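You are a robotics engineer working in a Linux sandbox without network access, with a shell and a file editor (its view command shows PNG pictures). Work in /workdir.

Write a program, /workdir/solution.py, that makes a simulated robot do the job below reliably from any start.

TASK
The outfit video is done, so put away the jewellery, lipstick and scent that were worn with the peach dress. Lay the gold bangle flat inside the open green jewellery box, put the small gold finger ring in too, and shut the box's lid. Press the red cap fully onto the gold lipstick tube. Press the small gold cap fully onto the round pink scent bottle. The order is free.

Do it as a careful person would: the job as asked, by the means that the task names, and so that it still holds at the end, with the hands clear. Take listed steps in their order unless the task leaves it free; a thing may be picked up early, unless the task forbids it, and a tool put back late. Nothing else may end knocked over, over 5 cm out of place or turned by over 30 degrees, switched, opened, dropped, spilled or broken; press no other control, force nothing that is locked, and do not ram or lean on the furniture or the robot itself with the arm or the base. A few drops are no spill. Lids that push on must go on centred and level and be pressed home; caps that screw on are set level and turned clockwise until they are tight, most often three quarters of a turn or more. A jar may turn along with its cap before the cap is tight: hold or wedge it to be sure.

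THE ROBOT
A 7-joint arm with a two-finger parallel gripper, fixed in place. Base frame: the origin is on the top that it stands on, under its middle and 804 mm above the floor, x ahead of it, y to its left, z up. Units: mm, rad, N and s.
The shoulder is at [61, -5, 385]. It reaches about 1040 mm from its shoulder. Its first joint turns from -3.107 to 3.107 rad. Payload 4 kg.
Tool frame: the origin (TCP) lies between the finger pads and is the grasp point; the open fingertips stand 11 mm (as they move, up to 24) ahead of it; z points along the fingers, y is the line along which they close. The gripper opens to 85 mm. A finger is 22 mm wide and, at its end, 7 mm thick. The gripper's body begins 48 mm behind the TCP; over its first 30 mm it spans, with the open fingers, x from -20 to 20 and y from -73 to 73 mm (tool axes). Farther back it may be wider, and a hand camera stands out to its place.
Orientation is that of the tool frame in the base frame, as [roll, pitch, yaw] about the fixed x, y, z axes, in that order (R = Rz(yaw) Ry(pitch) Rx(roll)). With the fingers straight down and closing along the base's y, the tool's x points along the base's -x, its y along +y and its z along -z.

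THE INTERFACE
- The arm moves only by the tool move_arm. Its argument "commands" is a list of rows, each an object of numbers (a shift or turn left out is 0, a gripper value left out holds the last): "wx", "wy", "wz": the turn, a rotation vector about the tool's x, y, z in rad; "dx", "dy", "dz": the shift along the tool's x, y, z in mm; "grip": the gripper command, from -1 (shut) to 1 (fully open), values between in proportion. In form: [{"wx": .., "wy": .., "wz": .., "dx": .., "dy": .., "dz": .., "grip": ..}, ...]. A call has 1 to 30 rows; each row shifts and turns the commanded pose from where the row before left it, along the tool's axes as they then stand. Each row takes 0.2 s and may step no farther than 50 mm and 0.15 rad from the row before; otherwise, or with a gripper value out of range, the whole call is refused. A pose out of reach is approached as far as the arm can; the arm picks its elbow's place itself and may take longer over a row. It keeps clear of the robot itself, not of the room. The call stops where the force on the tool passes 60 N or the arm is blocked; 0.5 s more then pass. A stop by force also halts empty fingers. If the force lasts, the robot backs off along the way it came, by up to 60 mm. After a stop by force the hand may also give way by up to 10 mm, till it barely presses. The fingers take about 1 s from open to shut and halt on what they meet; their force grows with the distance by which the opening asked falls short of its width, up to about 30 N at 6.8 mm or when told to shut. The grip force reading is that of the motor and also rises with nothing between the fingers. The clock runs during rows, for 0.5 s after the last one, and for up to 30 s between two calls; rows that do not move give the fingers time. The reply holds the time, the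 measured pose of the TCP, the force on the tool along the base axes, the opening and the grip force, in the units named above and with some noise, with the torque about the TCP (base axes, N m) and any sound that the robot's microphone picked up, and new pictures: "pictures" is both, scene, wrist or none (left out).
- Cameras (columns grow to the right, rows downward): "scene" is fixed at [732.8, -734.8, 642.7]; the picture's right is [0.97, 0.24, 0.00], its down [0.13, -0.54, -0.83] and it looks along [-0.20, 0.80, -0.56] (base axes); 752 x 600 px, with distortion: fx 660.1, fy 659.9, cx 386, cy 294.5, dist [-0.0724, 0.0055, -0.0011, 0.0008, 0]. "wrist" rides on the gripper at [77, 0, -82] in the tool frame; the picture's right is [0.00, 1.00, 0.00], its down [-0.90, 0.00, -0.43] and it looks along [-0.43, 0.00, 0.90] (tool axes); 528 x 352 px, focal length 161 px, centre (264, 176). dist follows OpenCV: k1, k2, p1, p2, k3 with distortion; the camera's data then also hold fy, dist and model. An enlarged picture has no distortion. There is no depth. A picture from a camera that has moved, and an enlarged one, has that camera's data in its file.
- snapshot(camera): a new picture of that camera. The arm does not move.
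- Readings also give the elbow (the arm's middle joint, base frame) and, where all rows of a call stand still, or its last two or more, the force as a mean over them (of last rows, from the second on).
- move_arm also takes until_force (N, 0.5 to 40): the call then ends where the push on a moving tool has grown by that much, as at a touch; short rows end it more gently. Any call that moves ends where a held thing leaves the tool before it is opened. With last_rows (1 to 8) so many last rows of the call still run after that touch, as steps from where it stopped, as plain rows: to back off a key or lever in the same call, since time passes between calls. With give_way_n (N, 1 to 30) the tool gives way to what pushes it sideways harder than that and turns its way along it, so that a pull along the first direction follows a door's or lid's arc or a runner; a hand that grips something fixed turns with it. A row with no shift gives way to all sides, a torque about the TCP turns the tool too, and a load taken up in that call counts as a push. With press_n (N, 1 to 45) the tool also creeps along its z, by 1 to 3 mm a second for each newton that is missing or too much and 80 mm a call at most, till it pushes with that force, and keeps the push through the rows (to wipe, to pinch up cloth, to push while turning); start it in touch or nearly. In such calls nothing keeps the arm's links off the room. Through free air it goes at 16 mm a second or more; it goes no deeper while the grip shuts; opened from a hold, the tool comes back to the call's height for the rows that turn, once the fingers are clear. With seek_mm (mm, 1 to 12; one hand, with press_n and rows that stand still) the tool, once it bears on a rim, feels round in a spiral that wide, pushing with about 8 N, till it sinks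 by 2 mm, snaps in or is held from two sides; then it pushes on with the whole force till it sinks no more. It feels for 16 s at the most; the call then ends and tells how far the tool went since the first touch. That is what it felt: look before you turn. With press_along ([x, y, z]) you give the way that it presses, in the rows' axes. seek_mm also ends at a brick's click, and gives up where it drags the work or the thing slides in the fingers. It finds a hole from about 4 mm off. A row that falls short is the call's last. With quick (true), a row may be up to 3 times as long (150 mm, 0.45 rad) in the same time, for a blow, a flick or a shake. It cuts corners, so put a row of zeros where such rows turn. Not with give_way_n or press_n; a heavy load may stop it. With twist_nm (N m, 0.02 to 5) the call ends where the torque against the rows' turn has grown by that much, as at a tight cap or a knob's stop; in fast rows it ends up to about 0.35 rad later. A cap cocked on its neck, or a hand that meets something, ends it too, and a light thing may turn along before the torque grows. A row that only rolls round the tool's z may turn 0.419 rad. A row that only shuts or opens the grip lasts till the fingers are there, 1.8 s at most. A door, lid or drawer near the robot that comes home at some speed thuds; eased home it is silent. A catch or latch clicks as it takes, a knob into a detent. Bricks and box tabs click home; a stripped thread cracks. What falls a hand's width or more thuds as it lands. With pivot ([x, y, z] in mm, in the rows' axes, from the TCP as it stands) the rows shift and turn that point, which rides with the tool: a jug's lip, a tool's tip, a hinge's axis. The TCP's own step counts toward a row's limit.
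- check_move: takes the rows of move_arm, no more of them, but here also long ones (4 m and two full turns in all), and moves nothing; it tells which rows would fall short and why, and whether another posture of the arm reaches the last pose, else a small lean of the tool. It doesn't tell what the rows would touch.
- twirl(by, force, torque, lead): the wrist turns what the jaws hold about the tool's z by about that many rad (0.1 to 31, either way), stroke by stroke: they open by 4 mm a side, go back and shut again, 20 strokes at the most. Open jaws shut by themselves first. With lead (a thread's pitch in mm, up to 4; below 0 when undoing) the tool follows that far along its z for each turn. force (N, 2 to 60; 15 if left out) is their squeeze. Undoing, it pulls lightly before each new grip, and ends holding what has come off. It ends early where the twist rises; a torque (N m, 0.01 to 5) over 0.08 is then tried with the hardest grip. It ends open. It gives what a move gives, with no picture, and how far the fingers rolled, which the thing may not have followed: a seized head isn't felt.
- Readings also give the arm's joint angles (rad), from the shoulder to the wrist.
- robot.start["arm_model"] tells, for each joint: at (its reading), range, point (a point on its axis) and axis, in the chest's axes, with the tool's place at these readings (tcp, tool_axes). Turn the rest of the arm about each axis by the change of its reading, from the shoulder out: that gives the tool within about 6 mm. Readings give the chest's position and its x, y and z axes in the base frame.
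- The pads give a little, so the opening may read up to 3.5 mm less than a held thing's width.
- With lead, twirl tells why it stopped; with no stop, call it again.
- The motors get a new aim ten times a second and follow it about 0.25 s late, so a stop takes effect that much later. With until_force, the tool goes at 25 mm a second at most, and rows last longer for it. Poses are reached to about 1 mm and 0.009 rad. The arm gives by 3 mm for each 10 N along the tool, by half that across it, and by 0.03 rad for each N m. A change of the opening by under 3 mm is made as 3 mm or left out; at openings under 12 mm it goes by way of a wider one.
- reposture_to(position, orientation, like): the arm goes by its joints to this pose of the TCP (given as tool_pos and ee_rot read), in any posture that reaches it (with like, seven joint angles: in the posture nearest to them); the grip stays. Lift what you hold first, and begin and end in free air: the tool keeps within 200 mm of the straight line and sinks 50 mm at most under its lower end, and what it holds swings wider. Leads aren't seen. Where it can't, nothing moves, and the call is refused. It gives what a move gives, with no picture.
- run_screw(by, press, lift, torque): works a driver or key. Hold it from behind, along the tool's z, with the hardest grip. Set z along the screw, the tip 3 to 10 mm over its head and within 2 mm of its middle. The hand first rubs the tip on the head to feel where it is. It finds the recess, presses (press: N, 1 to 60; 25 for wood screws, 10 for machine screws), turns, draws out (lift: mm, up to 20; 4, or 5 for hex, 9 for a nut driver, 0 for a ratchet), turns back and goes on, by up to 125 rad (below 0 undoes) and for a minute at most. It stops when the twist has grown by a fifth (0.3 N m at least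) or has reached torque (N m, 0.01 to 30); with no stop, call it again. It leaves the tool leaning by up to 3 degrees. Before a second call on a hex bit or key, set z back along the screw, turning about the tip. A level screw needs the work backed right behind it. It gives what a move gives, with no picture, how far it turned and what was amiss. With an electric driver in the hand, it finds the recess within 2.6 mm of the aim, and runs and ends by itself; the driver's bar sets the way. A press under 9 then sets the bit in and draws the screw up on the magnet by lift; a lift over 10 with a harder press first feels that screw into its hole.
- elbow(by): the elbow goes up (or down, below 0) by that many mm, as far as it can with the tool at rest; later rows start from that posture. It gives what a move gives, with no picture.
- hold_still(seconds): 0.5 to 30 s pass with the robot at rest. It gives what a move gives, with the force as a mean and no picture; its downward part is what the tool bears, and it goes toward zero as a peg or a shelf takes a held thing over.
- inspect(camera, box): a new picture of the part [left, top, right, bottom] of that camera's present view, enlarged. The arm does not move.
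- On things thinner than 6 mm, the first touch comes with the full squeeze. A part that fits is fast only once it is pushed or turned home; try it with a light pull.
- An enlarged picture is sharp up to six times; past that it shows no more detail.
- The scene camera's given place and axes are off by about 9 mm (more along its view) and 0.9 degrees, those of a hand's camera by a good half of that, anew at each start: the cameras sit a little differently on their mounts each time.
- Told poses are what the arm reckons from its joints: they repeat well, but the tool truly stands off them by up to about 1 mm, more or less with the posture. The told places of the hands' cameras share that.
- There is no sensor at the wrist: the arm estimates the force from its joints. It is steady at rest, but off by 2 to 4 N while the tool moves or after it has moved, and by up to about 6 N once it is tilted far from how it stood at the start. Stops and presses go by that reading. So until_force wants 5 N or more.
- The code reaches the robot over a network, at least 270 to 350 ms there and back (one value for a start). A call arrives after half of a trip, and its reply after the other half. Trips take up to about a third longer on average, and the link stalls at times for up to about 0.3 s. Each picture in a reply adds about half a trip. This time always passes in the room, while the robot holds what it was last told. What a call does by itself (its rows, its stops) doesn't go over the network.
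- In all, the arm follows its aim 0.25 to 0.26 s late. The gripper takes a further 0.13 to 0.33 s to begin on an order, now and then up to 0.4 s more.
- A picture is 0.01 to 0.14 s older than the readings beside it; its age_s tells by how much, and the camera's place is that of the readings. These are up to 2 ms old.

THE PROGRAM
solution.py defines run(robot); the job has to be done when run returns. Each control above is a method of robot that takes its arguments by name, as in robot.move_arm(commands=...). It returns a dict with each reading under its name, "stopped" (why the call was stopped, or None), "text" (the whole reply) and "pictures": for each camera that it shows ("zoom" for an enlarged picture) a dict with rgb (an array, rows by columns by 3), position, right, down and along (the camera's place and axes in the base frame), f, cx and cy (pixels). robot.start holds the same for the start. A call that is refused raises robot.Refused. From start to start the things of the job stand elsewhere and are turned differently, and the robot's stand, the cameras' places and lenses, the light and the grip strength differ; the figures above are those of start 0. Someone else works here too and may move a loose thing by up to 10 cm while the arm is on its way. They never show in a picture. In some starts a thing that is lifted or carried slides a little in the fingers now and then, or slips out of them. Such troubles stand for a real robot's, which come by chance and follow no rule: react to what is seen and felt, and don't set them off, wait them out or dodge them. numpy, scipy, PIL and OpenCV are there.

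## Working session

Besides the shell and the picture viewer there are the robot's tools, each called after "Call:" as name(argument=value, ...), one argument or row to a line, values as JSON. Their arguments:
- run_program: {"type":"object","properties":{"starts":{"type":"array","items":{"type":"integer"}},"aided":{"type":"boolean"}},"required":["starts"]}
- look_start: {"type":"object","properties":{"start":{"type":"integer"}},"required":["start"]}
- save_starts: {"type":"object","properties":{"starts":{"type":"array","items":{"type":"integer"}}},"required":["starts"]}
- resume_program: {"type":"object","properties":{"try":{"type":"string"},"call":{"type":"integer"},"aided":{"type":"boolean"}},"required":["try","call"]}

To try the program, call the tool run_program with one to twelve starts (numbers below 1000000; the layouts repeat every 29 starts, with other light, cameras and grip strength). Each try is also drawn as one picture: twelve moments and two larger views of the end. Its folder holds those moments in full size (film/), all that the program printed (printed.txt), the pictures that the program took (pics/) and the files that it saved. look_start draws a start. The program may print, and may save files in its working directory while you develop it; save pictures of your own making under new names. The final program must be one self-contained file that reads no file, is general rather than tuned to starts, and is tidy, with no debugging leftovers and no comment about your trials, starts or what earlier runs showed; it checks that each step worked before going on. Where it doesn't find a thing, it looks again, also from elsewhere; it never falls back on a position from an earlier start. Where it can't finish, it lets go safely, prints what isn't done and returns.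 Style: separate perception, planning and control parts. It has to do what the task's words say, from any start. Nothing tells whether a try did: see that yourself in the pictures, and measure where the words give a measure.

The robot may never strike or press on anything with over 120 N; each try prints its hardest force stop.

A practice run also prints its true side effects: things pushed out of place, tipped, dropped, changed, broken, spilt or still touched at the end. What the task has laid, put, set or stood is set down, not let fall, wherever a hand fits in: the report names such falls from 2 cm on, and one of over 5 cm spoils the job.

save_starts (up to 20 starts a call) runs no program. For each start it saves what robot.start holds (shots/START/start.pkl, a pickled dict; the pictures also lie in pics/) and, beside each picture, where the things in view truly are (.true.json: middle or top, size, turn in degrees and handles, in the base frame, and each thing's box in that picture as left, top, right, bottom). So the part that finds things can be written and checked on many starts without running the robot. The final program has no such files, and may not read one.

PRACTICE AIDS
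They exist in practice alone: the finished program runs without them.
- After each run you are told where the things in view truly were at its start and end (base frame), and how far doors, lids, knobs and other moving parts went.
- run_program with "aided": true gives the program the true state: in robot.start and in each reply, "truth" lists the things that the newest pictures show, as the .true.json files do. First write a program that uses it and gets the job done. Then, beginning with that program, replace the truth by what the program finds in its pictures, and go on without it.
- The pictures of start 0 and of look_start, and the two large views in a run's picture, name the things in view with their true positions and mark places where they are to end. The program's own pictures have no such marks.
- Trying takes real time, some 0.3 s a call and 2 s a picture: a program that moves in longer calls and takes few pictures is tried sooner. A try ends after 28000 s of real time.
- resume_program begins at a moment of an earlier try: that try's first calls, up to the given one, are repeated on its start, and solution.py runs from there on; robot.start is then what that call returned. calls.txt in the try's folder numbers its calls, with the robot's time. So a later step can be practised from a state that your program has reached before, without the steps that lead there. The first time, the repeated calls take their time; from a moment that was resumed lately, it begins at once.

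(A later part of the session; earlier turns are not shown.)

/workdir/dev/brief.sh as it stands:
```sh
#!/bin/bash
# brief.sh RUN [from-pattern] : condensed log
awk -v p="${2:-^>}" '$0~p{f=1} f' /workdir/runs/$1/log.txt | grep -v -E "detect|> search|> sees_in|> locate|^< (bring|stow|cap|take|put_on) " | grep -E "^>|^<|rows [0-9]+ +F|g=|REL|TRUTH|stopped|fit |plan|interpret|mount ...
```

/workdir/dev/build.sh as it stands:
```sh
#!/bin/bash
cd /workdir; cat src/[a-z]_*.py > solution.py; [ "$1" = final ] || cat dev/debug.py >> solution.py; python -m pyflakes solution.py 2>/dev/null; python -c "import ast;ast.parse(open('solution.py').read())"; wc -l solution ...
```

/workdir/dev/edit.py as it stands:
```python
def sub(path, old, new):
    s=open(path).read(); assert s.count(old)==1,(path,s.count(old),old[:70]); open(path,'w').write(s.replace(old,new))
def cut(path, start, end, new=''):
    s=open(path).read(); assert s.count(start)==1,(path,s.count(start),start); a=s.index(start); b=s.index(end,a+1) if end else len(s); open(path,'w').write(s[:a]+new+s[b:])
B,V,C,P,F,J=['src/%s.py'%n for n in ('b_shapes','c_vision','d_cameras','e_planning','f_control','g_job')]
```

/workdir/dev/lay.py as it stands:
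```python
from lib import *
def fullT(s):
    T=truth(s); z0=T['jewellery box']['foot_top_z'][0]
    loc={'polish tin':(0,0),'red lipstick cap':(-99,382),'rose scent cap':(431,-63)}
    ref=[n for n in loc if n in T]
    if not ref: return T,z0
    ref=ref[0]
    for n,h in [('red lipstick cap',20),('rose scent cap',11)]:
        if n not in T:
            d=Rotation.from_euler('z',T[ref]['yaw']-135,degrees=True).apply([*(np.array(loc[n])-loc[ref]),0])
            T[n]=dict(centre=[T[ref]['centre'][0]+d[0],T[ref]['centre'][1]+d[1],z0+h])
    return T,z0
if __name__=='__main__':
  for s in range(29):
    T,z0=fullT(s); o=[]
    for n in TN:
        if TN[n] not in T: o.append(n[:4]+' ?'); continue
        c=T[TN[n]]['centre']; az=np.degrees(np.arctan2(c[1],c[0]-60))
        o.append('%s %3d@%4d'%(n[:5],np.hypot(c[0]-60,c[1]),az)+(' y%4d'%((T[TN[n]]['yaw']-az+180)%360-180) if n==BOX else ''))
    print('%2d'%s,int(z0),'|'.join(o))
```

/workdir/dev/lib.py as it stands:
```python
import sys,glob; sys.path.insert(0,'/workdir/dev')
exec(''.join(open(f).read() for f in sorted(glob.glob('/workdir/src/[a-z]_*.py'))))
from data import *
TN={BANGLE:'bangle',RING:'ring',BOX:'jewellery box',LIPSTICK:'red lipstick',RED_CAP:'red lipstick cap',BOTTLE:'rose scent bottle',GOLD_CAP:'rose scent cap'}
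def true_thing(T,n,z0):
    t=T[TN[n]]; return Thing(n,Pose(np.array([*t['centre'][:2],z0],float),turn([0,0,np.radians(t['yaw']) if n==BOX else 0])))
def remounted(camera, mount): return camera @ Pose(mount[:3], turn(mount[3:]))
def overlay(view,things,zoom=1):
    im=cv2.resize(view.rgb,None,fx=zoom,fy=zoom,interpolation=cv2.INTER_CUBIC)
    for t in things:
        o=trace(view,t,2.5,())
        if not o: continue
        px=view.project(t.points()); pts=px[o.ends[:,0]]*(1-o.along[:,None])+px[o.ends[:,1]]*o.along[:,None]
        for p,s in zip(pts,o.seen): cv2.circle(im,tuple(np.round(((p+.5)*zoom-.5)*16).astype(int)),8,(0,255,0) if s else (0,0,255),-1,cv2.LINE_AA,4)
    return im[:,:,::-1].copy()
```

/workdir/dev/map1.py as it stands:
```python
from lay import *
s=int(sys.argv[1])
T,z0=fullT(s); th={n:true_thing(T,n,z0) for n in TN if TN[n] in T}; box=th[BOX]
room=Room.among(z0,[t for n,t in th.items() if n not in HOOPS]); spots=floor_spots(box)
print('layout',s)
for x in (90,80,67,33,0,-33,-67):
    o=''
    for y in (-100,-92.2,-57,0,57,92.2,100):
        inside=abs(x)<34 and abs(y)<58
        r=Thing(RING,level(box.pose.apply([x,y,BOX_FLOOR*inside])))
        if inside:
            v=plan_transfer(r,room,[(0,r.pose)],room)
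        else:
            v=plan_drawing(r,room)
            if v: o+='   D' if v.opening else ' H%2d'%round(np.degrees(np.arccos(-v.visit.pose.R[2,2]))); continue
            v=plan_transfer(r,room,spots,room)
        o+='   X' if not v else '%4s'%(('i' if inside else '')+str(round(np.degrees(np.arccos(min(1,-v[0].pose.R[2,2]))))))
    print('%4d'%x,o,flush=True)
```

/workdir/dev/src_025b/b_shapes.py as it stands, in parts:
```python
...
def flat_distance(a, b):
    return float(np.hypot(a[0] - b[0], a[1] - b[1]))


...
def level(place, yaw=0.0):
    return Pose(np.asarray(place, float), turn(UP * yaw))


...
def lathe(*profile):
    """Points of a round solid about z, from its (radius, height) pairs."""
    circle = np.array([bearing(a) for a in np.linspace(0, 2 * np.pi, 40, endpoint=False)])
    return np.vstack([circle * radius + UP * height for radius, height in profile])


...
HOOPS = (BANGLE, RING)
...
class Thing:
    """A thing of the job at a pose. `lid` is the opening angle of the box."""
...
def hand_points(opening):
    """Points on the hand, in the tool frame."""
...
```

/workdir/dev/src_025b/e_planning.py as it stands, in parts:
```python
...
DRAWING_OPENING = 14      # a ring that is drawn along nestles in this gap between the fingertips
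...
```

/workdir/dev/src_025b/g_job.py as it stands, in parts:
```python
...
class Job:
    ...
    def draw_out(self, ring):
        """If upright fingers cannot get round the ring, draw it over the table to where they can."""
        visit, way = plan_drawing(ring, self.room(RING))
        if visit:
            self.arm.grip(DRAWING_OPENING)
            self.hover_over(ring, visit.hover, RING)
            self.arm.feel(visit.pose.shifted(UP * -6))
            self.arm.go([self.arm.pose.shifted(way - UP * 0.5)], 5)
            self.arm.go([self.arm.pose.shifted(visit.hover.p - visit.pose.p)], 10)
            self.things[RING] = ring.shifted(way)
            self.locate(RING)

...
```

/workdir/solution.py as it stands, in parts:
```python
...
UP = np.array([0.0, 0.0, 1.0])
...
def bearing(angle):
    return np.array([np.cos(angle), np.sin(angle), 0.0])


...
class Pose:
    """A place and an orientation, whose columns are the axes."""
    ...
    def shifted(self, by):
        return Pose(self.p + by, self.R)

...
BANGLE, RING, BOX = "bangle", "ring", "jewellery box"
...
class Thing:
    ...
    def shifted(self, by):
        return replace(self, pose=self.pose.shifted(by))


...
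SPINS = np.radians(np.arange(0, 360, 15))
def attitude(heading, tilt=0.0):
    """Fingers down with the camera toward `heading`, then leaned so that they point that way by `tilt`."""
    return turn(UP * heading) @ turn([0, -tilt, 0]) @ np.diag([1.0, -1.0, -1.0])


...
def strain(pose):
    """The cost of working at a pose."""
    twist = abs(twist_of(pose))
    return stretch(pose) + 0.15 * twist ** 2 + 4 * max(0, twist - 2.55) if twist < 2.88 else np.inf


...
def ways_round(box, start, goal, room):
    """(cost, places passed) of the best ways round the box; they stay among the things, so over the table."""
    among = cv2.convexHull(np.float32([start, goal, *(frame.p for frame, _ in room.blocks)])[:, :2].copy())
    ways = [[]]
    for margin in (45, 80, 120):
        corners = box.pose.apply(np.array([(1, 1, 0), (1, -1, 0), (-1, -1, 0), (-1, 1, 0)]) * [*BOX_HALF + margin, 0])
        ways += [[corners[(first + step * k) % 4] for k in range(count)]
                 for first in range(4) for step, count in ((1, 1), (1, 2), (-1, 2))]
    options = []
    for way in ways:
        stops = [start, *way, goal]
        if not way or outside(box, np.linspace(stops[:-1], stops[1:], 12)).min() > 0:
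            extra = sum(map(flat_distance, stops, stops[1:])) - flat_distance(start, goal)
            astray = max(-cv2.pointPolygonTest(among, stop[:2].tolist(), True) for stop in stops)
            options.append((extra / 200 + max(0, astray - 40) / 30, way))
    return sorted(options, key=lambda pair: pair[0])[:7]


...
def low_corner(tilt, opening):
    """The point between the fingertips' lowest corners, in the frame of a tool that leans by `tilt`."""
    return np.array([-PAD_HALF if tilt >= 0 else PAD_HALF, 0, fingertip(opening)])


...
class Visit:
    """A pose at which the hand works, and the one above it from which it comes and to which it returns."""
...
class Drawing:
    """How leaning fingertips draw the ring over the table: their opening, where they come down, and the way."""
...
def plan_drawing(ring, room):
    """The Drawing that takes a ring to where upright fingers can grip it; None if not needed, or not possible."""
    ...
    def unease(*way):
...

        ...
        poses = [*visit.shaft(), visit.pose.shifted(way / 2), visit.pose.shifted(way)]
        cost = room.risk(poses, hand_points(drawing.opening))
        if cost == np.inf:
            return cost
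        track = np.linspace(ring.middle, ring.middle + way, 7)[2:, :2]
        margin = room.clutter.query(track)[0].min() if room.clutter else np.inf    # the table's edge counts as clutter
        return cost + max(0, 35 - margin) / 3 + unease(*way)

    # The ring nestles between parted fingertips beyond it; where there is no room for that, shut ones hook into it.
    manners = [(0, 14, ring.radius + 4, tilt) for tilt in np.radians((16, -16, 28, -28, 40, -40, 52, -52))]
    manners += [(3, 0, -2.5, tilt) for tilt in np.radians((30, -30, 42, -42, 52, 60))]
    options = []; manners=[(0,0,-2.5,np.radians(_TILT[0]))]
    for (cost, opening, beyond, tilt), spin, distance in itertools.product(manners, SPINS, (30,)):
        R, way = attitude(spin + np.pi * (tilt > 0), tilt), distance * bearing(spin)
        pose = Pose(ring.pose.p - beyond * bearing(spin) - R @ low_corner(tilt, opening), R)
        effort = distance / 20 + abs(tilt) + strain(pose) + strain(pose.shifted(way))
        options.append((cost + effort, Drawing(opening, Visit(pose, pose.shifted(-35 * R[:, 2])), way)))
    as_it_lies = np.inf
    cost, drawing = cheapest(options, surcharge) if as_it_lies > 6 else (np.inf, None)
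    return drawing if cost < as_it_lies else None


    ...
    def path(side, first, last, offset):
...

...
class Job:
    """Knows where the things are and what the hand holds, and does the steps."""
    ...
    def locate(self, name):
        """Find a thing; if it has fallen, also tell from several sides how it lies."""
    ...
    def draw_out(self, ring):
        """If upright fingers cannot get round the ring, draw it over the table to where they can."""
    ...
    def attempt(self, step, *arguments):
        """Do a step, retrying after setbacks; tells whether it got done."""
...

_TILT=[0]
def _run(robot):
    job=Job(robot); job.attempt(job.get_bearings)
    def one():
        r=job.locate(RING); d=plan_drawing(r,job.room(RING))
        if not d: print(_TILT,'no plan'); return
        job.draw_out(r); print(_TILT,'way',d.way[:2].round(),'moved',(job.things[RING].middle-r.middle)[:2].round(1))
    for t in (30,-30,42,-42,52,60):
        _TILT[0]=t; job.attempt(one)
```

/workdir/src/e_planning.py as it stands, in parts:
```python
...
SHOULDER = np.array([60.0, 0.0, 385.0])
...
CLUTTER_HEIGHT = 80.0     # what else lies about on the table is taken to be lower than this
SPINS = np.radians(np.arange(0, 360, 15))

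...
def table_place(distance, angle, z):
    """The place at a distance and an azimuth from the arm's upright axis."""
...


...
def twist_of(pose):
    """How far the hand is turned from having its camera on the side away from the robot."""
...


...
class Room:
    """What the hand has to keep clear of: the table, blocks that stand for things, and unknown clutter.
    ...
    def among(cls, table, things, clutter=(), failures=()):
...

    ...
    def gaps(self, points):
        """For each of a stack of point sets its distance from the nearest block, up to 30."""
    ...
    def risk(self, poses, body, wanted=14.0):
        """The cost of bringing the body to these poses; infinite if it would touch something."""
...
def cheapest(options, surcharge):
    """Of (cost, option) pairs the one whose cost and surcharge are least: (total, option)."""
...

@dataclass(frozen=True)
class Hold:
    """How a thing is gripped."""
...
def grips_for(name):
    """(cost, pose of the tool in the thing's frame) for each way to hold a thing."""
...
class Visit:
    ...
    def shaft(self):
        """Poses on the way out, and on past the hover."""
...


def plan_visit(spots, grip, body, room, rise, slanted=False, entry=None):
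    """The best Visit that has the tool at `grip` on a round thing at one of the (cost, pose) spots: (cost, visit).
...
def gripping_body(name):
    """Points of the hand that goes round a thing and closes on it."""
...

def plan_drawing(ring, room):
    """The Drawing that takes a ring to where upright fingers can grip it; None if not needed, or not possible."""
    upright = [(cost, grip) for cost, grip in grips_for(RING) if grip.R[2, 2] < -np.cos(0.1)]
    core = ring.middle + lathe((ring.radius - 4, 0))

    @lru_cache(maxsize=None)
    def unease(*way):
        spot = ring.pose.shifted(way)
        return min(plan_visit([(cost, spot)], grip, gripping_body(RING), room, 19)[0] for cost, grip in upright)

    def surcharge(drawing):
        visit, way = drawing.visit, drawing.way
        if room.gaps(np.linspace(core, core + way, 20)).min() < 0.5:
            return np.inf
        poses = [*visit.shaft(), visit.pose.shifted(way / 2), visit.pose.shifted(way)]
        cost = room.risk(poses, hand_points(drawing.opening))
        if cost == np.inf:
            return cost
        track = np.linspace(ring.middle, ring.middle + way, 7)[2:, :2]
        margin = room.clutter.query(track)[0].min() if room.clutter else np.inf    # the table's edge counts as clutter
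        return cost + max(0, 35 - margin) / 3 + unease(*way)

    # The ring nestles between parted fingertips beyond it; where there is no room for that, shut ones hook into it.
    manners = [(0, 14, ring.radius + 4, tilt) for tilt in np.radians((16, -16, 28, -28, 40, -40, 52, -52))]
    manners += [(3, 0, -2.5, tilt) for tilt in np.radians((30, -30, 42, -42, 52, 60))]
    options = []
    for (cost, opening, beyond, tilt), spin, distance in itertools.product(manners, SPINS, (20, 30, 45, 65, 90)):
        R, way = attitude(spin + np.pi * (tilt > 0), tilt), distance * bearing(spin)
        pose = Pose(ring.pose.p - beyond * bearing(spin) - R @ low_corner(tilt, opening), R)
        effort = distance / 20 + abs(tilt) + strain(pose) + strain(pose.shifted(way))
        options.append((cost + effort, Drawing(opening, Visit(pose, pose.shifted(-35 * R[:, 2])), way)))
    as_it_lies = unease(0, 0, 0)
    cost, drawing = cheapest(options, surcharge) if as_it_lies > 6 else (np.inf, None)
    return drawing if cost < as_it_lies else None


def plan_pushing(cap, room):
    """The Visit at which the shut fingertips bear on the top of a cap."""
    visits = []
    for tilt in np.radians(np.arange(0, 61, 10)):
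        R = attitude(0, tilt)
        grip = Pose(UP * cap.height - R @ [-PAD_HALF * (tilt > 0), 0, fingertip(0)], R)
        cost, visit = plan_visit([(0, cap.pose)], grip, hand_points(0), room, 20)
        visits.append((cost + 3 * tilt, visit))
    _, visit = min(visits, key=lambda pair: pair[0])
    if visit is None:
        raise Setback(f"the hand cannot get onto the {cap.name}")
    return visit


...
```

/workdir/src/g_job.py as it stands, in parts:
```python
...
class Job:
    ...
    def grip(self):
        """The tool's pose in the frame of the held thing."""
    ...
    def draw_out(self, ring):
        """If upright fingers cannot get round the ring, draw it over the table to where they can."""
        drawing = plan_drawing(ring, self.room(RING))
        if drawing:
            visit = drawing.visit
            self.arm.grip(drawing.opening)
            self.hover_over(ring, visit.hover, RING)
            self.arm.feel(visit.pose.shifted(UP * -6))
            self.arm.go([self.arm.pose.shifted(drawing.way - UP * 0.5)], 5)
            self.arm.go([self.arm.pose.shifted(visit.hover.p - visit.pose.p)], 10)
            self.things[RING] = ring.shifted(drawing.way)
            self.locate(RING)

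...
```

Call:
run_program(
  starts=[103,107,108],
  aided=true,
)

```text
start 103: the program ran to its end; ended at 301 s after 153 calls; force stops 0; side effects: none; picture: runs/026_start103/film.png
truly, at the start (base frame, mm): bangle middle [612.0, -212.0, -1.0], turned -43.0 degrees; jewellery box top [400.0, -10.0, 2.0], turned -49.0 degrees; ring middle [595.0, -71.0, -2.0], turned 77.0 degrees; jewellery box middle [400.0, -10.0, 21.0], turned -49.0 degrees; jewellery box lid middle [446.0, -62.0, 105.0], turned to 100.0 degrees (shut 0.0, open 100.0); red lipstick middle [301.0, 98.0, 28.0], turned -5.0 degrees; rose scent bottle middle [687.0, -342.0, 31.0], turned -99.0 degrees; red lipstick cap middle [240.0, 212.0, 16.0], turned 135.0 degrees
truly, at the end (base frame, mm): bangle middle [612.0, -212.0, -1.0], turned -43.0 degrees; jewellery box top [400.0, -10.0, 2.0], turned -49.0 degrees; ring middle [582.0, -146.0, -2.0], turned 70.0 degrees; jewellery box middle [400.0, -10.0, 21.0], turned -49.0 degrees; jewellery box lid middle [446.0, -62.0, 105.0], turned to 100.0 degrees (shut 0.0, open 100.0); red lipstick middle [301.0, 98.0, 28.0], turned -5.0 degrees; rose scent bottle middle [687.0, -342.0, 31.0], turned -99.0 degrees; rose scent cap middle [771.0, -233.0, 7.0], turned 135.0 degrees; polish lid middle [339.0, -170.0, 11.0], turned 135.0 degrees; polish tin middle [339.0, -170.0, 4.0], turned 135.0 degrees; polish dauber middle [283.0, -99.0, 33.0], turned 135.0 degrees; third bench drawer middle [410.0, -67.0, -131.0], slid to -0.0 (shut 0.0, open 340.0)
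truly, parts that move: jewellery box lid turns from 0 (shut) to 100 (open) degrees: 100 at the start, 100 to 100 on the way, 100 at the end; second bench drawer slides from 0 (shut) to 340 (open) mm: 0 at the start, 0 to 0 on the way, 0 at the end; third bench drawer slides from 0 (shut) to 340 (open) mm: -0 at the start, -0 to -0 on the way, -0 at the end
[30] way [-15. -26.] moved [-16.1 -30.3]
[-30] way [ -0. -30.] moved [ -0.3 -34.3]
[42] way [ 8. 29.] moved [-0.3 -2.2]
[-42] way [21. 21.] moved [3.7 4.4]
[52] way [ 0. 30.] moved [-0.1 -6. ]
[60] way [ 0. 30.] moved [-0.4 -6.6]

start 107: the program ran to its end; ended at 285 s after 144 calls; force stops 0; side effects: none; picture: runs/026_start107/film.png
truly, at the start (base frame, mm): bangle middle [531.0, -136.0, -1.0], turned -82.0 degrees; jewellery box top [333.0, 97.0, 2.0], turned 55.0 degrees; ring middle [586.0, -281.0, -2.0], turned -15.0 degrees; jewellery box middle [333.0, 97.0, 21.0], turned 55.0 degrees; jewellery box lid middle [373.0, 154.0, 105.0], turned to 100.0 degrees (shut 0.0, open 100.0); red lipstick middle [167.0, 242.0, 28.0], turned 20.0 degrees; rose scent bottle middle [717.0, -327.0, 31.0], turned -77.0 degrees; boot lace end middle [138.0, -412.0, 177.0]; polish lid middle [339.0, -170.0, 11.0], turned 135.0 degrees; polish tin middle [339.0, -170.0, 4.0], turned 135.0 degrees; boot lace end middle [83.0, -357.0, 177.0]; shoe brush middle [230.0, -194.0, 16.0], turned 140.0 degrees; boot lace end middle [64.0, -331.0, 177.0]; polish dauber middle [283.0, -99.0, 33.0], turned 135.0 degrees; laced boot middle [121.0, -377.0, 114.0], turned -135.0 degrees; boot lace end middle [9.0, -275.0, 177.0]
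truly, at the end (base frame, mm): bangle middle [531.0, -136.0, -1.0], turned -82.0 degrees; ring middle [602.0, -245.0, -2.0], turned -15.0 degrees; jewellery box middle [333.0, 97.0, 21.0], turned 55.0 degrees; jewellery box lid middle [373.0, 154.0, 105.0], turned to 100.0 degrees (shut 0.0, open 100.0); rose scent bottle middle [717.0, -327.0, 31.0], turned -77.0 degrees; rose scent cap middle [771.0, -233.0, 7.0], turned 135.0 degrees; polish lid middle [339.0, -170.0, 11.0], turned 135.0 degrees; polish tin middle [339.0, -170.0, 4.0], turned 135.0 degrees; polish dauber middle [283.0, -99.0, 33.0], turned 135.0 degrees; shoe brush middle [230.0, -194.0, 16.0], turned 140.0 degrees
truly, parts that move: jewellery box lid turns from 0 (shut) to 100 (open) degrees: 100 at the start, 100 to 100 on the way, 100 at the end
[30] way [ 8. 29.] moved [ 8.6 31.2]
[-30] way [15. 26.] moved [4.2 3.6]
[42] way [ 8. 29.] moved [3.5 9.8]
[-42] way [15. 26.] moved [-0.  -2.2]
[52] way [ 8. 29.] moved [ 0.3 -1.9]
[60] way [ 8. 29.] moved [-1.6 -4.9]

start 108: the program ran to its end; ended at 304 s after 145 calls; force stops 0; side effects: none; picture: runs/026_start108/film.png
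truly, at the start (base frame, mm): bangle middle [660.0, -181.0, -1.0], turned 180.0 degrees; jewellery box top [368.0, 110.0, 2.0], turned 42.0 degrees; ring middle [535.0, -95.0, -2.0], turned -10.0 degrees; jewellery box middle [368.0, 110.0, 21.0], turned 42.0 degrees; jewellery box lid middle [419.0, 157.0, 105.0], turned to 100.0 degrees (shut 0.0, open 100.0); red lipstick middle [321.0, -62.0, 28.0], turned 104.0 degrees; rose scent bottle middle [827.0, -449.0, 31.0], turned 35.0 degrees; polish lid middle [375.0, -205.0, 11.0], turned 135.0 degrees; polish dauber middle [318.0, -134.0, 33.0], turned 135.0 degrees; polish tin middle [375.0, -205.0, 4.0], turned 135.0 degrees; shoe brush middle [265.0, -230.0, 16.0], turned 140.0 degrees; rose scent cap middle [806.0, -269.0, 7.0], turned 135.0 degrees
truly, at the end (base frame, mm): bangle middle [660.0, -181.0, -1.0], turned 180.0 degrees; jewellery box top [368.0, 110.0, 2.0], turned 42.0 degrees; ring middle [543.0, -109.0, -2.0], turned -4.0 degrees; jewellery box middle [368.0, 110.0, 21.0], turned 42.0 degrees; jewellery box lid middle [419.0, 157.0, 105.0], turned to 100.0 degrees (shut 0.0, open 100.0); red lipstick middle [321.0, -62.0, 28.0], turned 104.0 degrees; rose scent bottle middle [827.0, -449.0, 31.0], turned 35.0 degrees; polish lid middle [375.0, -205.0, 11.0], turned 135.0 degrees; polish tin middle [375.0, -205.0, 4.0], turned 135.0 degrees; polish dauber middle [318.0, -134.0, 33.0], turned 135.0 degrees; rose scent cap middle [806.0, -269.0, 7.0], turned 135.0 degrees; shoe brush middle [265.0, -230.0, 16.0], turned 140.0 degrees
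truly, parts that move: jewellery box lid turns from 0 (shut) to 100 (open) degrees: 100 at the start, 100 to 100 on the way, 100 at the end
[30] way [15. 26.] moved [-0.1  1.3]
[-30] way [30.  0.] moved [ 8.2 -0.2]
[42] way [ 0. 30.] moved [ 1.2 -1.7]
[-42] way [  8. -29.] moved [-0.1 -2.7]
[52] way [ 0. 30.] moved [-0.3 -5.8]
[60] way [ 0. 30.] moved [-0.2 -5.3]
```

```bash
cd /workdir && dev/brief.sh 026_start108 "> draw_out" | grep -v "^>" | head -8;  awk '/> draw_out/{f=1} f' runs/026_start108/log.txt | grep -E "rows|TRUTH|sees|draw_out" | sed -e 's/q \[[^]]*\]//; s/; the commanded.*//' | cut -c1-170 | tail -32
```

```text
 #57 t 129.3 rows 1 g=-1.00 [564.6, -99.1, 244.0] [-3.136, 0.174, -0.19] f [2.4, -0.7, -1.5] w 0.0 
 #61 fit ring 1 sup 0.99 [534.67 -94.03 -3.94] moved [-0.97 0.08 -0.1 ] ERR [-0.33 0.97 -0.04] tilt 0
 #62 t 140.7 rows 9 F [541.1, -86.5, 26.3] [3.136, -0.522, -2.094] f [1.7, 2.4, 2.2] w 0.0 stopped in row 9: the force on the tool changed by as much as was asked
 #68 fit ring 1 sup 1.00 [534.55 -92.9 -6.01] moved [-1.05 -0.11 -2.17] ERR [-0.45 1.1 -2.11] tilt 0
 #72 fit ring 1 sup 1.00 [534.56 -92.72 -5.69] moved [-0.87 0.27 -1.85] ERR [-0.44 1.28 -1.79] tilt 0
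 #73 t 164.0 rows 1 g=-1.00 [565.0, -99.4, 244.3] [-3.138, 0.171, -0.19] f [-0.8, 2.1, 0.9] w 0.0 
 #76 fit ring 1 sup 0.99 [534.35 -92.97 -4.22] moved [-0.92 -0.12 -0.38] ERR [-0.65 1.03 -0.32] tilt 0
 #77 t 171.2 rows 9 F [544.3, -93.1, 25.1] [3.14, 0.524, -0.005] f [0.7, 0.3, 0.9] w 0.0 stopped in row 9: the force on the tool changed by as much as was asked
   #97 t 210.7 rows 27   [573.6, -67.2, 243.5] [3.136, 0.174, -0.133] f [3.6, 2.6, 0.6] w 0.0   
   #101 t 214.0 rows 4   [574.0, -100.1, 243.8] [-3.142, 0.176, -0.192] f [-0.1, 1.7, -0.5] w 0.0   
> draw_out #103 cpu 34
   #104 t 220.1 rows 1 g=-1.00  [574.1, -99.7, 244.1] [3.14, 0.176, -0.192] f [-0.1, 1.7, -0.3] w 0.0   
   #105 t 225.1 rows 21   [554.0, -127.2, 47.2] [-3.138, 0.735, -1.304] f [3.4, 2.1, -0.8] w 0.0   
> sees_in_place #106 cpu 37
   #108 t 228.7 rows 8  F [549.4, -110.0, 25.2] [-3.14, 0.735, -1.313] f [2.2, 1.3, 1.8] w 0.0   stopped in row 8: the force on the tool changed by as much as was asked
   #109 TRUTH ring [544.0, -95.0, -2.0] (#108) -> [544.0, -98.0, -2.0] tilt 0
   #109 t 230.9 rows 7   [556.2, -140.2, 24.2] [-3.14, 0.733, -1.314] f [2.0, 2.1, -1.0] w 0.0   
   #110 t 232.5 rows 4   [562.8, -162.7, 50.2] [-3.14, 0.733, -1.314] f [1.9, 0.4, -0.5] w 0.0   
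   #112 t 238.0 rows 20   [581.8, -130.9, 244.0] [-3.141, 0.173, -0.244] f [1.0, 1.0, 0.2] w 0.0   
   #116 t 241.3 rows 4   [574.0, -103.2, 244.3] [-3.141, 0.176, -0.197] f [1.5, 3.5, 0.7] w 0.0   
> draw_out #118 cpu 39
   #119 t 247.6 rows 1 g=-1.00  [574.1, -103.4, 244.2] [-3.141, 0.176, -0.199] f [1.4, 3.6, 0.4] w 0.0   
   #120 t 254.1 rows 28   [544.0, -54.2, 40.9] [-3.141, -0.911, -1.572] f [2.5, -0.6, 0.3] w 0.0   
> sees_in_place #121 cpu 41
   #123 TRUTH ring [544.0, -98.0, -2.0] (#122) -> [543.0, -104.0, -2.0] tilt 0
   #123 t 257.8 rows 8  F [544.2, -78.2, 19.4] [3.138, -0.9, -1.569] f [1.3, 0.2, 1.2] w 0.0   stopped in row 8: the force on the tool changed by as much as was asked
   #124 t 260.0 rows 7   [543.8, -48.5, 19.1] [3.138, -0.902, -1.571] f [0.9, -1.0, 2.3] w 0.0   
   #125 t 261.6 rows 4   [544.3, -19.9, 40.2] [3.138, -0.899, -1.569] f [1.6, 1.8, 0.9] w 0.0   
   #127 t 269.1 rows 29   [574.3, -70.8, 244.1] [3.133, 0.175, -0.138] f [1.3, 1.4, -0.6] w 0.0   
   #131 t 272.4 rows 4   [573.8, -109.5, 243.7] [-3.14, 0.18, -0.21] f [1.6, 2.6, -0.2] w 0.0   
> draw_out #133 cpu 44
   #134 t 277.7 rows 1 g=-1.00  [573.9, -109.5, 243.7] [-3.14, 0.178, -0.209] f [1.7, 2.3, 0.0] w 0.0   
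   #135 t 284.5 rows 29   [544.0, -55.0, 34.3] [-3.138, -1.047, -1.571] f [0.8, 1.4, 0.3] w 0.0   
> sees_in_place #136 cpu 45
   #138 TRUTH ring [543.0, -104.0, -2.0] (#137) -> [543.0, -109.0, -2.0] tilt 0
   #138 t 288.3 rows 8  F [545.1, -80.4, 17.7] [-3.14, -1.043, -1.571] f [1.1, 0.6, 1.8] w 0.0   stopped in row 8: the force on the tool changed by as much as was asked
   #139 t 290.5 rows 7   [543.9, -50.4, 17.4] [-3.14, -1.047, -1.569] f [1.9, 0.0, 4.0] w 0.0   
   #140 t 292.1 rows 4   [544.4, -19.1, 33.8] [-3.138, -1.044, -1.571] f [0.0, 0.1, -1.8] w 0.0   
   #142 t 299.8 rows 30   [569.4, -68.3, 220.9] [3.142, -0.03, -0.775] f [0.6, 2.7, 1.6] w 0.0   
   #143 t 302.6 rows 10   [573.7, -78.3, 243.9] [3.14, 0.176, -0.152] f [1.6, 0.4, 0.8] w 0.0   
```

```bash
cd /workdir && python - <<'E'
import sys; sys.path.insert(0,'dev')
from edit import *
cut(P,'    # The ring nestles between','    as_it_lies =','''    # The ring nestles between the fingertips, set down beyond it; where there is no room for that, one hooks into it.
    manners = [(0, 14, ring.radius + 4, 0, tilt) for tilt in (16, -16, 28, -28, 40, -40, 52, -52)]
    manners += [(3, 22, -2, side, tilt) for side in (-14.5, 14.5) for tilt in (30, -30, 42, -42, 52, 60)]
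    options = []
    for (cost, opening, beyond, side, degrees), spin in itertools.product(manners, SPINS):
        tilt = np.radians(degrees)
        R = attitude(spin + np.pi * (tilt > 0), tilt)
        pose = Pose(ring.pose.p - beyond * bearing(spin) - R @ (low_corner(tilt, opening) + [0, side, 0]), R)
        visit = Visit(pose, pose.shifted(15 * (UP - R[:, 2]) if side else -25 * R[:, 2]))
        for distance in (20, 30, 45, 65, 90):
            way = distance * bearing(spin)
            effort = distance / 20 + abs(tilt) + strain(pose) + strain(pose.shifted(way))
            options.append((cost + effort, Drawing(opening, visit, way)))
''')
sub('dev/map1.py',"'   D' if v.opening else","'   D' if v.opening==14 else")
E
cat > dev/hooktest.py <<'E'
s=open('/workdir/solution.py').read()
s=s.replace("    options = []\n    for (cost, opening, beyond, side","    options = []; manners=[m for m in manners if m[3] and m[4]==_TILT[0]]\n    for (cost, opening, beyond, side")
s=s.replace("for distance in (20, 30, 45, 65, 90)","for distance in (30,)")
s=s.replace("as_it_lies = unease(0, 0, 0)","as_it_lies = np.inf")
s+='''
_TILT=[0]
def _run(robot):
    job=Job(robot); job.attempt(job.get_bearings)
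    def one():
        r=job.locate(RING); d=plan_drawing(r,job.room(RING))
        if not d: print(_TILT,'no plan'); return
        job.draw_out(r); print(_TILT,'way',d.way[:2].round(),'moved',(job.things[RING].middle-r.middle)[:2].round(1))
    for t in (30,-30,42,-42,52,60):
        _TILT[0]=t; job.attempt(one)
'''
open('/workdir/solution.py','w').write(s)
E
dev/build.sh; python dev/hooktest.py
```

```text
2127 solution.py
```

Call:
run_program(
  starts=[103,108],
  aided=true,
)

```text
start 103: the program ran to its end; ended at 311 s after 151 calls; force stops 0; side effects: none; picture: runs/027_start103/film.png
truly, at the start (base frame, mm): bangle middle [612.0, -212.0, -1.0], turned -43.0 degrees; jewellery box top [400.0, -10.0, 2.0], turned -49.0 degrees; ring middle [595.0, -71.0, -2.0], turned 77.0 degrees; jewellery box middle [400.0, -10.0, 21.0], turned -49.0 degrees; jewellery box lid middle [446.0, -62.0, 105.0], turned to 100.0 degrees (shut 0.0, open 100.0); red lipstick middle [301.0, 98.0, 28.0], turned -5.0 degrees; rose scent bottle middle [687.0, -342.0, 31.0], turned -99.0 degrees; red lipstick cap middle [240.0, 212.0, 16.0], turned 135.0 degrees
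truly, at the end (base frame, mm): bangle middle [612.0, -212.0, -1.0], turned -43.0 degrees; jewellery box top [400.0, -10.0, 2.0], turned -49.0 degrees; ring middle [586.0, -125.0, -2.0], turned 82.0 degrees; jewellery box middle [400.0, -10.0, 21.0], turned -49.0 degrees; jewellery box lid middle [446.0, -62.0, 105.0], turned to 100.0 degrees (shut 0.0, open 100.0); red lipstick middle [301.0, 98.0, 28.0], turned -5.0 degrees; rose scent bottle middle [687.0, -342.0, 31.0], turned -99.0 degrees; rose scent cap middle [771.0, -233.0, 7.0], turned 135.0 degrees; polish lid middle [339.0, -170.0, 11.0], turned 135.0 degrees; polish tin middle [339.0, -170.0, 4.0], turned 135.0 degrees; polish dauber middle [283.0, -99.0, 33.0], turned 135.0 degrees; third bench drawer middle [410.0, -67.0, -131.0], slid to -0.0 (shut 0.0, open 340.0)
truly, parts that move: jewellery box lid turns from 0 (shut) to 100 (open) degrees: 100 at the start, 100 to 100 on the way, 100 at the end; second bench drawer slides from 0 (shut) to 340 (open) mm: 0 at the start, 0 to 0 on the way, 0 at the end; third bench drawer slides from 0 (shut) to 340 (open) mm: -0 at the start, -0 to -0 on the way, -0 at the end
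[30] way [ -8. -29.] moved [ -7.  -28.1]
[-30] way [ -8. -29.] moved [ -7.7 -27.7]
[42] way [ 0. 30.] moved [-0.5 29.4]
[-42] way [  8. -29.] moved [  7.1 -28.3]
[52] way [ 0. 30.] moved [-0.5 32.8]
[60] way [ -0. -30.] moved [ -1.4 -32.4]

start 108: the program ran to its end; ended at 297 s after 146 calls; force stops 0; side effects: none; picture: runs/027_start108/film.png
truly, at the start (base frame, mm): bangle middle [660.0, -181.0, -1.0], turned 180.0 degrees; jewellery box top [368.0, 110.0, 2.0], turned 42.0 degrees; ring middle [535.0, -95.0, -2.0], turned -10.0 degrees; jewellery box middle [368.0, 110.0, 21.0], turned 42.0 degrees; jewellery box lid middle [419.0, 157.0, 105.0], turned to 100.0 degrees (shut 0.0, open 100.0); red lipstick middle [321.0, -62.0, 28.0], turned 104.0 degrees; rose scent bottle middle [827.0, -449.0, 31.0], turned 35.0 degrees; polish lid middle [375.0, -205.0, 11.0], turned 135.0 degrees; polish dauber middle [318.0, -134.0, 33.0], turned 135.0 degrees; polish tin middle [375.0, -205.0, 4.0], turned 135.0 degrees; shoe brush middle [265.0, -230.0, 16.0], turned 140.0 degrees; rose scent cap middle [806.0, -269.0, 7.0], turned 135.0 degrees
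truly, at the end (base frame, mm): bangle middle [660.0, -181.0, -1.0], turned 180.0 degrees; jewellery box top [368.0, 110.0, 2.0], turned 42.0 degrees; ring middle [567.0, -34.0, -2.0], turned -18.0 degrees; jewellery box middle [368.0, 110.0, 21.0], turned 42.0 degrees; jewellery box lid middle [419.0, 157.0, 105.0], turned to 100.0 degrees (shut 0.0, open 100.0); red lipstick middle [321.0, -62.0, 28.0], turned 104.0 degrees; rose scent bottle middle [827.0, -449.0, 31.0], turned 35.0 degrees; polish lid middle [375.0, -205.0, 11.0], turned 135.0 degrees; polish dauber middle [318.0, -134.0, 33.0], turned 135.0 degrees; polish tin middle [375.0, -205.0, 4.0], turned 135.0 degrees; rose scent cap middle [806.0, -269.0, 7.0], turned 135.0 degrees; third bench drawer middle [445.0, -103.0, -131.0], slid to -0.0 (shut 0.0, open 340.0); red lipstick cap middle [276.0, 177.0, 16.0], turned 135.0 degrees; shoe brush middle [265.0, -230.0, 16.0], turned 140.0 degrees
truly, parts that move: jewellery box lid turns from 0 (shut) to 100 (open) degrees: 100 at the start, 100 to 100 on the way, 100 at the end; third bench drawer slides from 0 (shut) to 340 (open) mm: -0 at the start, -0 to -0 on the way, -0 at the end
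[30] way [ 0. 30.] moved [ 0.5 27.9]
[-30] way [ 8. 29.] moved [ 8.3 28.8]
[42] way [ 8. 29.] moved [ 6.5 29. ]
[-42] way [  8. -29.] moved [  8.  -28.2]
[52] way [ 0. 30.] moved [ 0.4 32.4]
[60] way [  8. -29.] moved [  8.5 -30. ]
```

```bash
cd /workdir && python - <<'E'
import sys; sys.path.insert(0,'dev')
from edit import *
cut(P,'@dataclass(frozen=True)\nclass Drawing:','def plan_pushing(cap, room):','''def plan_drawing(ring, room):
    """How a leaning fingertip, hooked into the ring, draws it to where upright fingers can grip it: (Visit, way).

    None if that is not needed, or not possible.
    """
    upright = [(cost, grip) for cost, grip in grips_for(RING) if grip.R[2, 2] < -np.cos(0.1)]
    body, core = hand_points(DRAWING_OPENING), ring.middle + lathe((ring.radius - 4, 0))

    @lru_cache(maxsize=None)
    def unease(*way):
        spot = ring.pose.shifted(way)
        return min(plan_visit([(cost, spot)], grip, gripping_body(RING), room, 19)[0] for cost, grip in upright)

    def surcharge(drawing):
        visit, way = drawing
        if room.gaps(np.linspace(core, core + way, 20)).min() < 0.5:
            return np.inf
        cost = room.risk([*visit.shaft(), visit.pose.shifted(way / 2), visit.pose.shifted(way)], body)
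        if cost == np.inf:
            return cost
        track = np.linspace(ring.middle, ring.middle + way, 7)[2:, :2]
        margin = room.clutter.query(track)[0].min() if room.clutter else np.inf    # the table's edge counts as clutter
        return cost + max(0, 35 - margin) / 3 + unease(*way)

    as_it_lies = unease(0, 0, 0)
    if as_it_lies <= 6:
        return None
    options = []
    for tilt, side, spin in itertools.product(np.radians((30, -30, 42, -42, 52, 60)), (-1, 1), SPINS):
        R = attitude(spin + np.pi * (tilt > 0), tilt)
        hook = low_corner(tilt, DRAWING_OPENING) + [0, side * (DRAWING_OPENING / 2 + 3.5), 0]
        pose = Pose(ring.pose.p + 2 * bearing(spin) - R @ hook, R)
        visit = Visit(pose, pose.shifted(15 * (UP - R[:, 2])))
        for way in np.outer((20, 30, 45, 65, 90), bearing(spin)):
            effort = np.linalg.norm(way) / 20 + abs(tilt) + strain(pose) + strain(pose.shifted(way))
            options.append((effort, (visit, way)))
    cost, drawing = cheapest(options, surcharge)
    return drawing if cost < as_it_lies else None


''')
sub(P,'''SPINS = np''','''DRAWING_OPENING = 22      # keeps the other fingertip clear of the ring while one is hooked into it
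SPINS = np''')
sub(J,'''            visit = drawing.visit
            self.arm.grip(drawing.opening)''','''            visit, way = drawing
            self.arm.grip(DRAWING_OPENING)''')
sub(J,'shifted(drawing.way - UP','shifted(way - UP')
sub(J,'ring.shifted(drawing.way)','ring.shifted(way)')
sub('dev/map1.py',"'   D' if v.opening==14 else ' H%2d'%round(np.degrees(np.arccos(-v.visit.pose.R[2,2])))","' H%2d'%round(np.degrees(np.arccos(-v[0].pose.R[2,2])))")
E
dev/build.sh; cat dev/draw1.py; cd dev; export OMP_NUM_THREADS=1; time (timeout 550 python map1.py 16 > /tmp/map16.txt & timeout 550 python map1.py 18 > /tmp/map18.txt; wait; paste /tmp/map16.txt /tmp/map18.txt)
```

```text
2120 solution.py
from lay import *
import time
np.set_printoptions(precision=1,suppress=True)
T,z0=fullT(15); th={n:true_thing(T,n,z0) for n in TN if TN[n] in T}
room=Room.among(z0,[t for n,t in th.items() if n not in HOOPS]); box=th[BOX]
for x,y in [(126,-6),(100,0),(75,20),(70,70),(140,0),(150,0),(0,95),(-70,0),(-250,0),(0,-300)]:
    r=Thing(RING,level(box.pose.apply([x,y,0]))); t0=time.time(); v,w=plan_drawing(r,room)
    print(x,y,'r%d'%flat_distance(r.middle,SHOULDER),v and (box.pose.local(r.middle+w),'tilt %.0f twist %.1f'%(np.degrees(np.arccos(-v.pose.R[2,2])),twist_of(v.pose))),'%.1fs'%(time.time()-t0))
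layout 16	layout 18
  90  H30 H30 H30 H42 H30 H30 H30	  90  H30 H30 H30 H42 H30 H30 H30
  80  H30 H30 H42 H42 H42 H30 H30	  80  H30 H30 H42 H42 H42 H30 H30
  67  H30 H30 H60 H60 H60 H30 H30	  67  H30 H30   X H60 H60 H30 H30
  33    0 H60   X   X   X H52   4	  33    0 H52   X   X   X H60   0
   0    0 H52   X  i0   X H52   0	   0    0 H52   X  i0   X   X   0
 -33    4 H52   X   X   X   0   0	 -33    0   0   X   X   X   0   0
 -67  H30 H52   X H30   0   0   0	 -67    0   0   0 H60   0   0   0
real	1m11.987s
user	2m11.807s
sys	0m0.149s
```

```bash
cd /workdir/dev && cat > draw2.py <<'E'
from lay import *
import time
np.set_printoptions(precision=1,suppress=True)
for s in range(int(sys.argv[1]),29,2):
    T,z0=fullT(s); th={n:true_thing(T,n,z0) for n in TN if TN[n] in T}
    room=Room.among(z0,[t for n,t in th.items() if n not in HOOPS]); r=th[RING]
    t0=time.time(); d=plan_drawing(r,room)
    if d or time.time()-t0>1.5: print(s,'r%d'%flat_distance(r.middle,SHOULDER),d and (d[1],'tilt %.0f twist %.1f'%(np.degrees(np.arccos(-d[0].pose.R[2,2])),twist_of(d[0].pose))),'%.1fs'%(time.time()-t0))
for rr in ((760,800,840,880,920),(200,230,260,300))[int(sys.argv[1])]:
    r=Thing(RING,level(table_place(rr,-0.3,0))); room=Room.among(0,[]); t0=time.time(); d=plan_drawing(r,room); print(rr,d and (d[1],'tilt %.0f twist %.1f'%(np.degrees(np.arccos(-d[0].pose.R[2,2])),twist_of(d[0].pose))),'%.1fs'%(time.time()-t0))
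E
export OMP_NUM_THREADS=1; (python draw2.py 0 > /tmp/a.txt & python draw2.py 1 > /tmp/b.txt; wait; cat /tmp/a.txt /tmp/b.txt)
```

```text
760 (array([-39. ,  22.5,   0. ]), 'tilt 30 twist -0.3') 0.6s
800 (array([-77.9,  45. ,   0. ]), 'tilt 30 twist -0.3') 0.5s
840 None 0.5s
880 None 0.3s
920 None 0.2s
15 r560 (array([ 11.6, -43.5,   0. ]), 'tilt 30 twist -1.0') 1.1s
200 (array([ 86.9, -23.3,   0. ]), 'tilt 30 twist -0.0') 0.9s
230 (array([ 43.5, -11.6,   0. ]), 'tilt 30 twist -0.0') 0.8s
260 None 0.0s
300 None 0.0s
```

```bash
cd /workdir && sed -i 's/np.outer((20, 30, 45, 65, 90), bearing(spin))/np.outer((20, 30, 45, 65, 90, 130), bearing(spin))/' src/e_planning.py && dev/build.sh
```

```text
2120 solution.py
```

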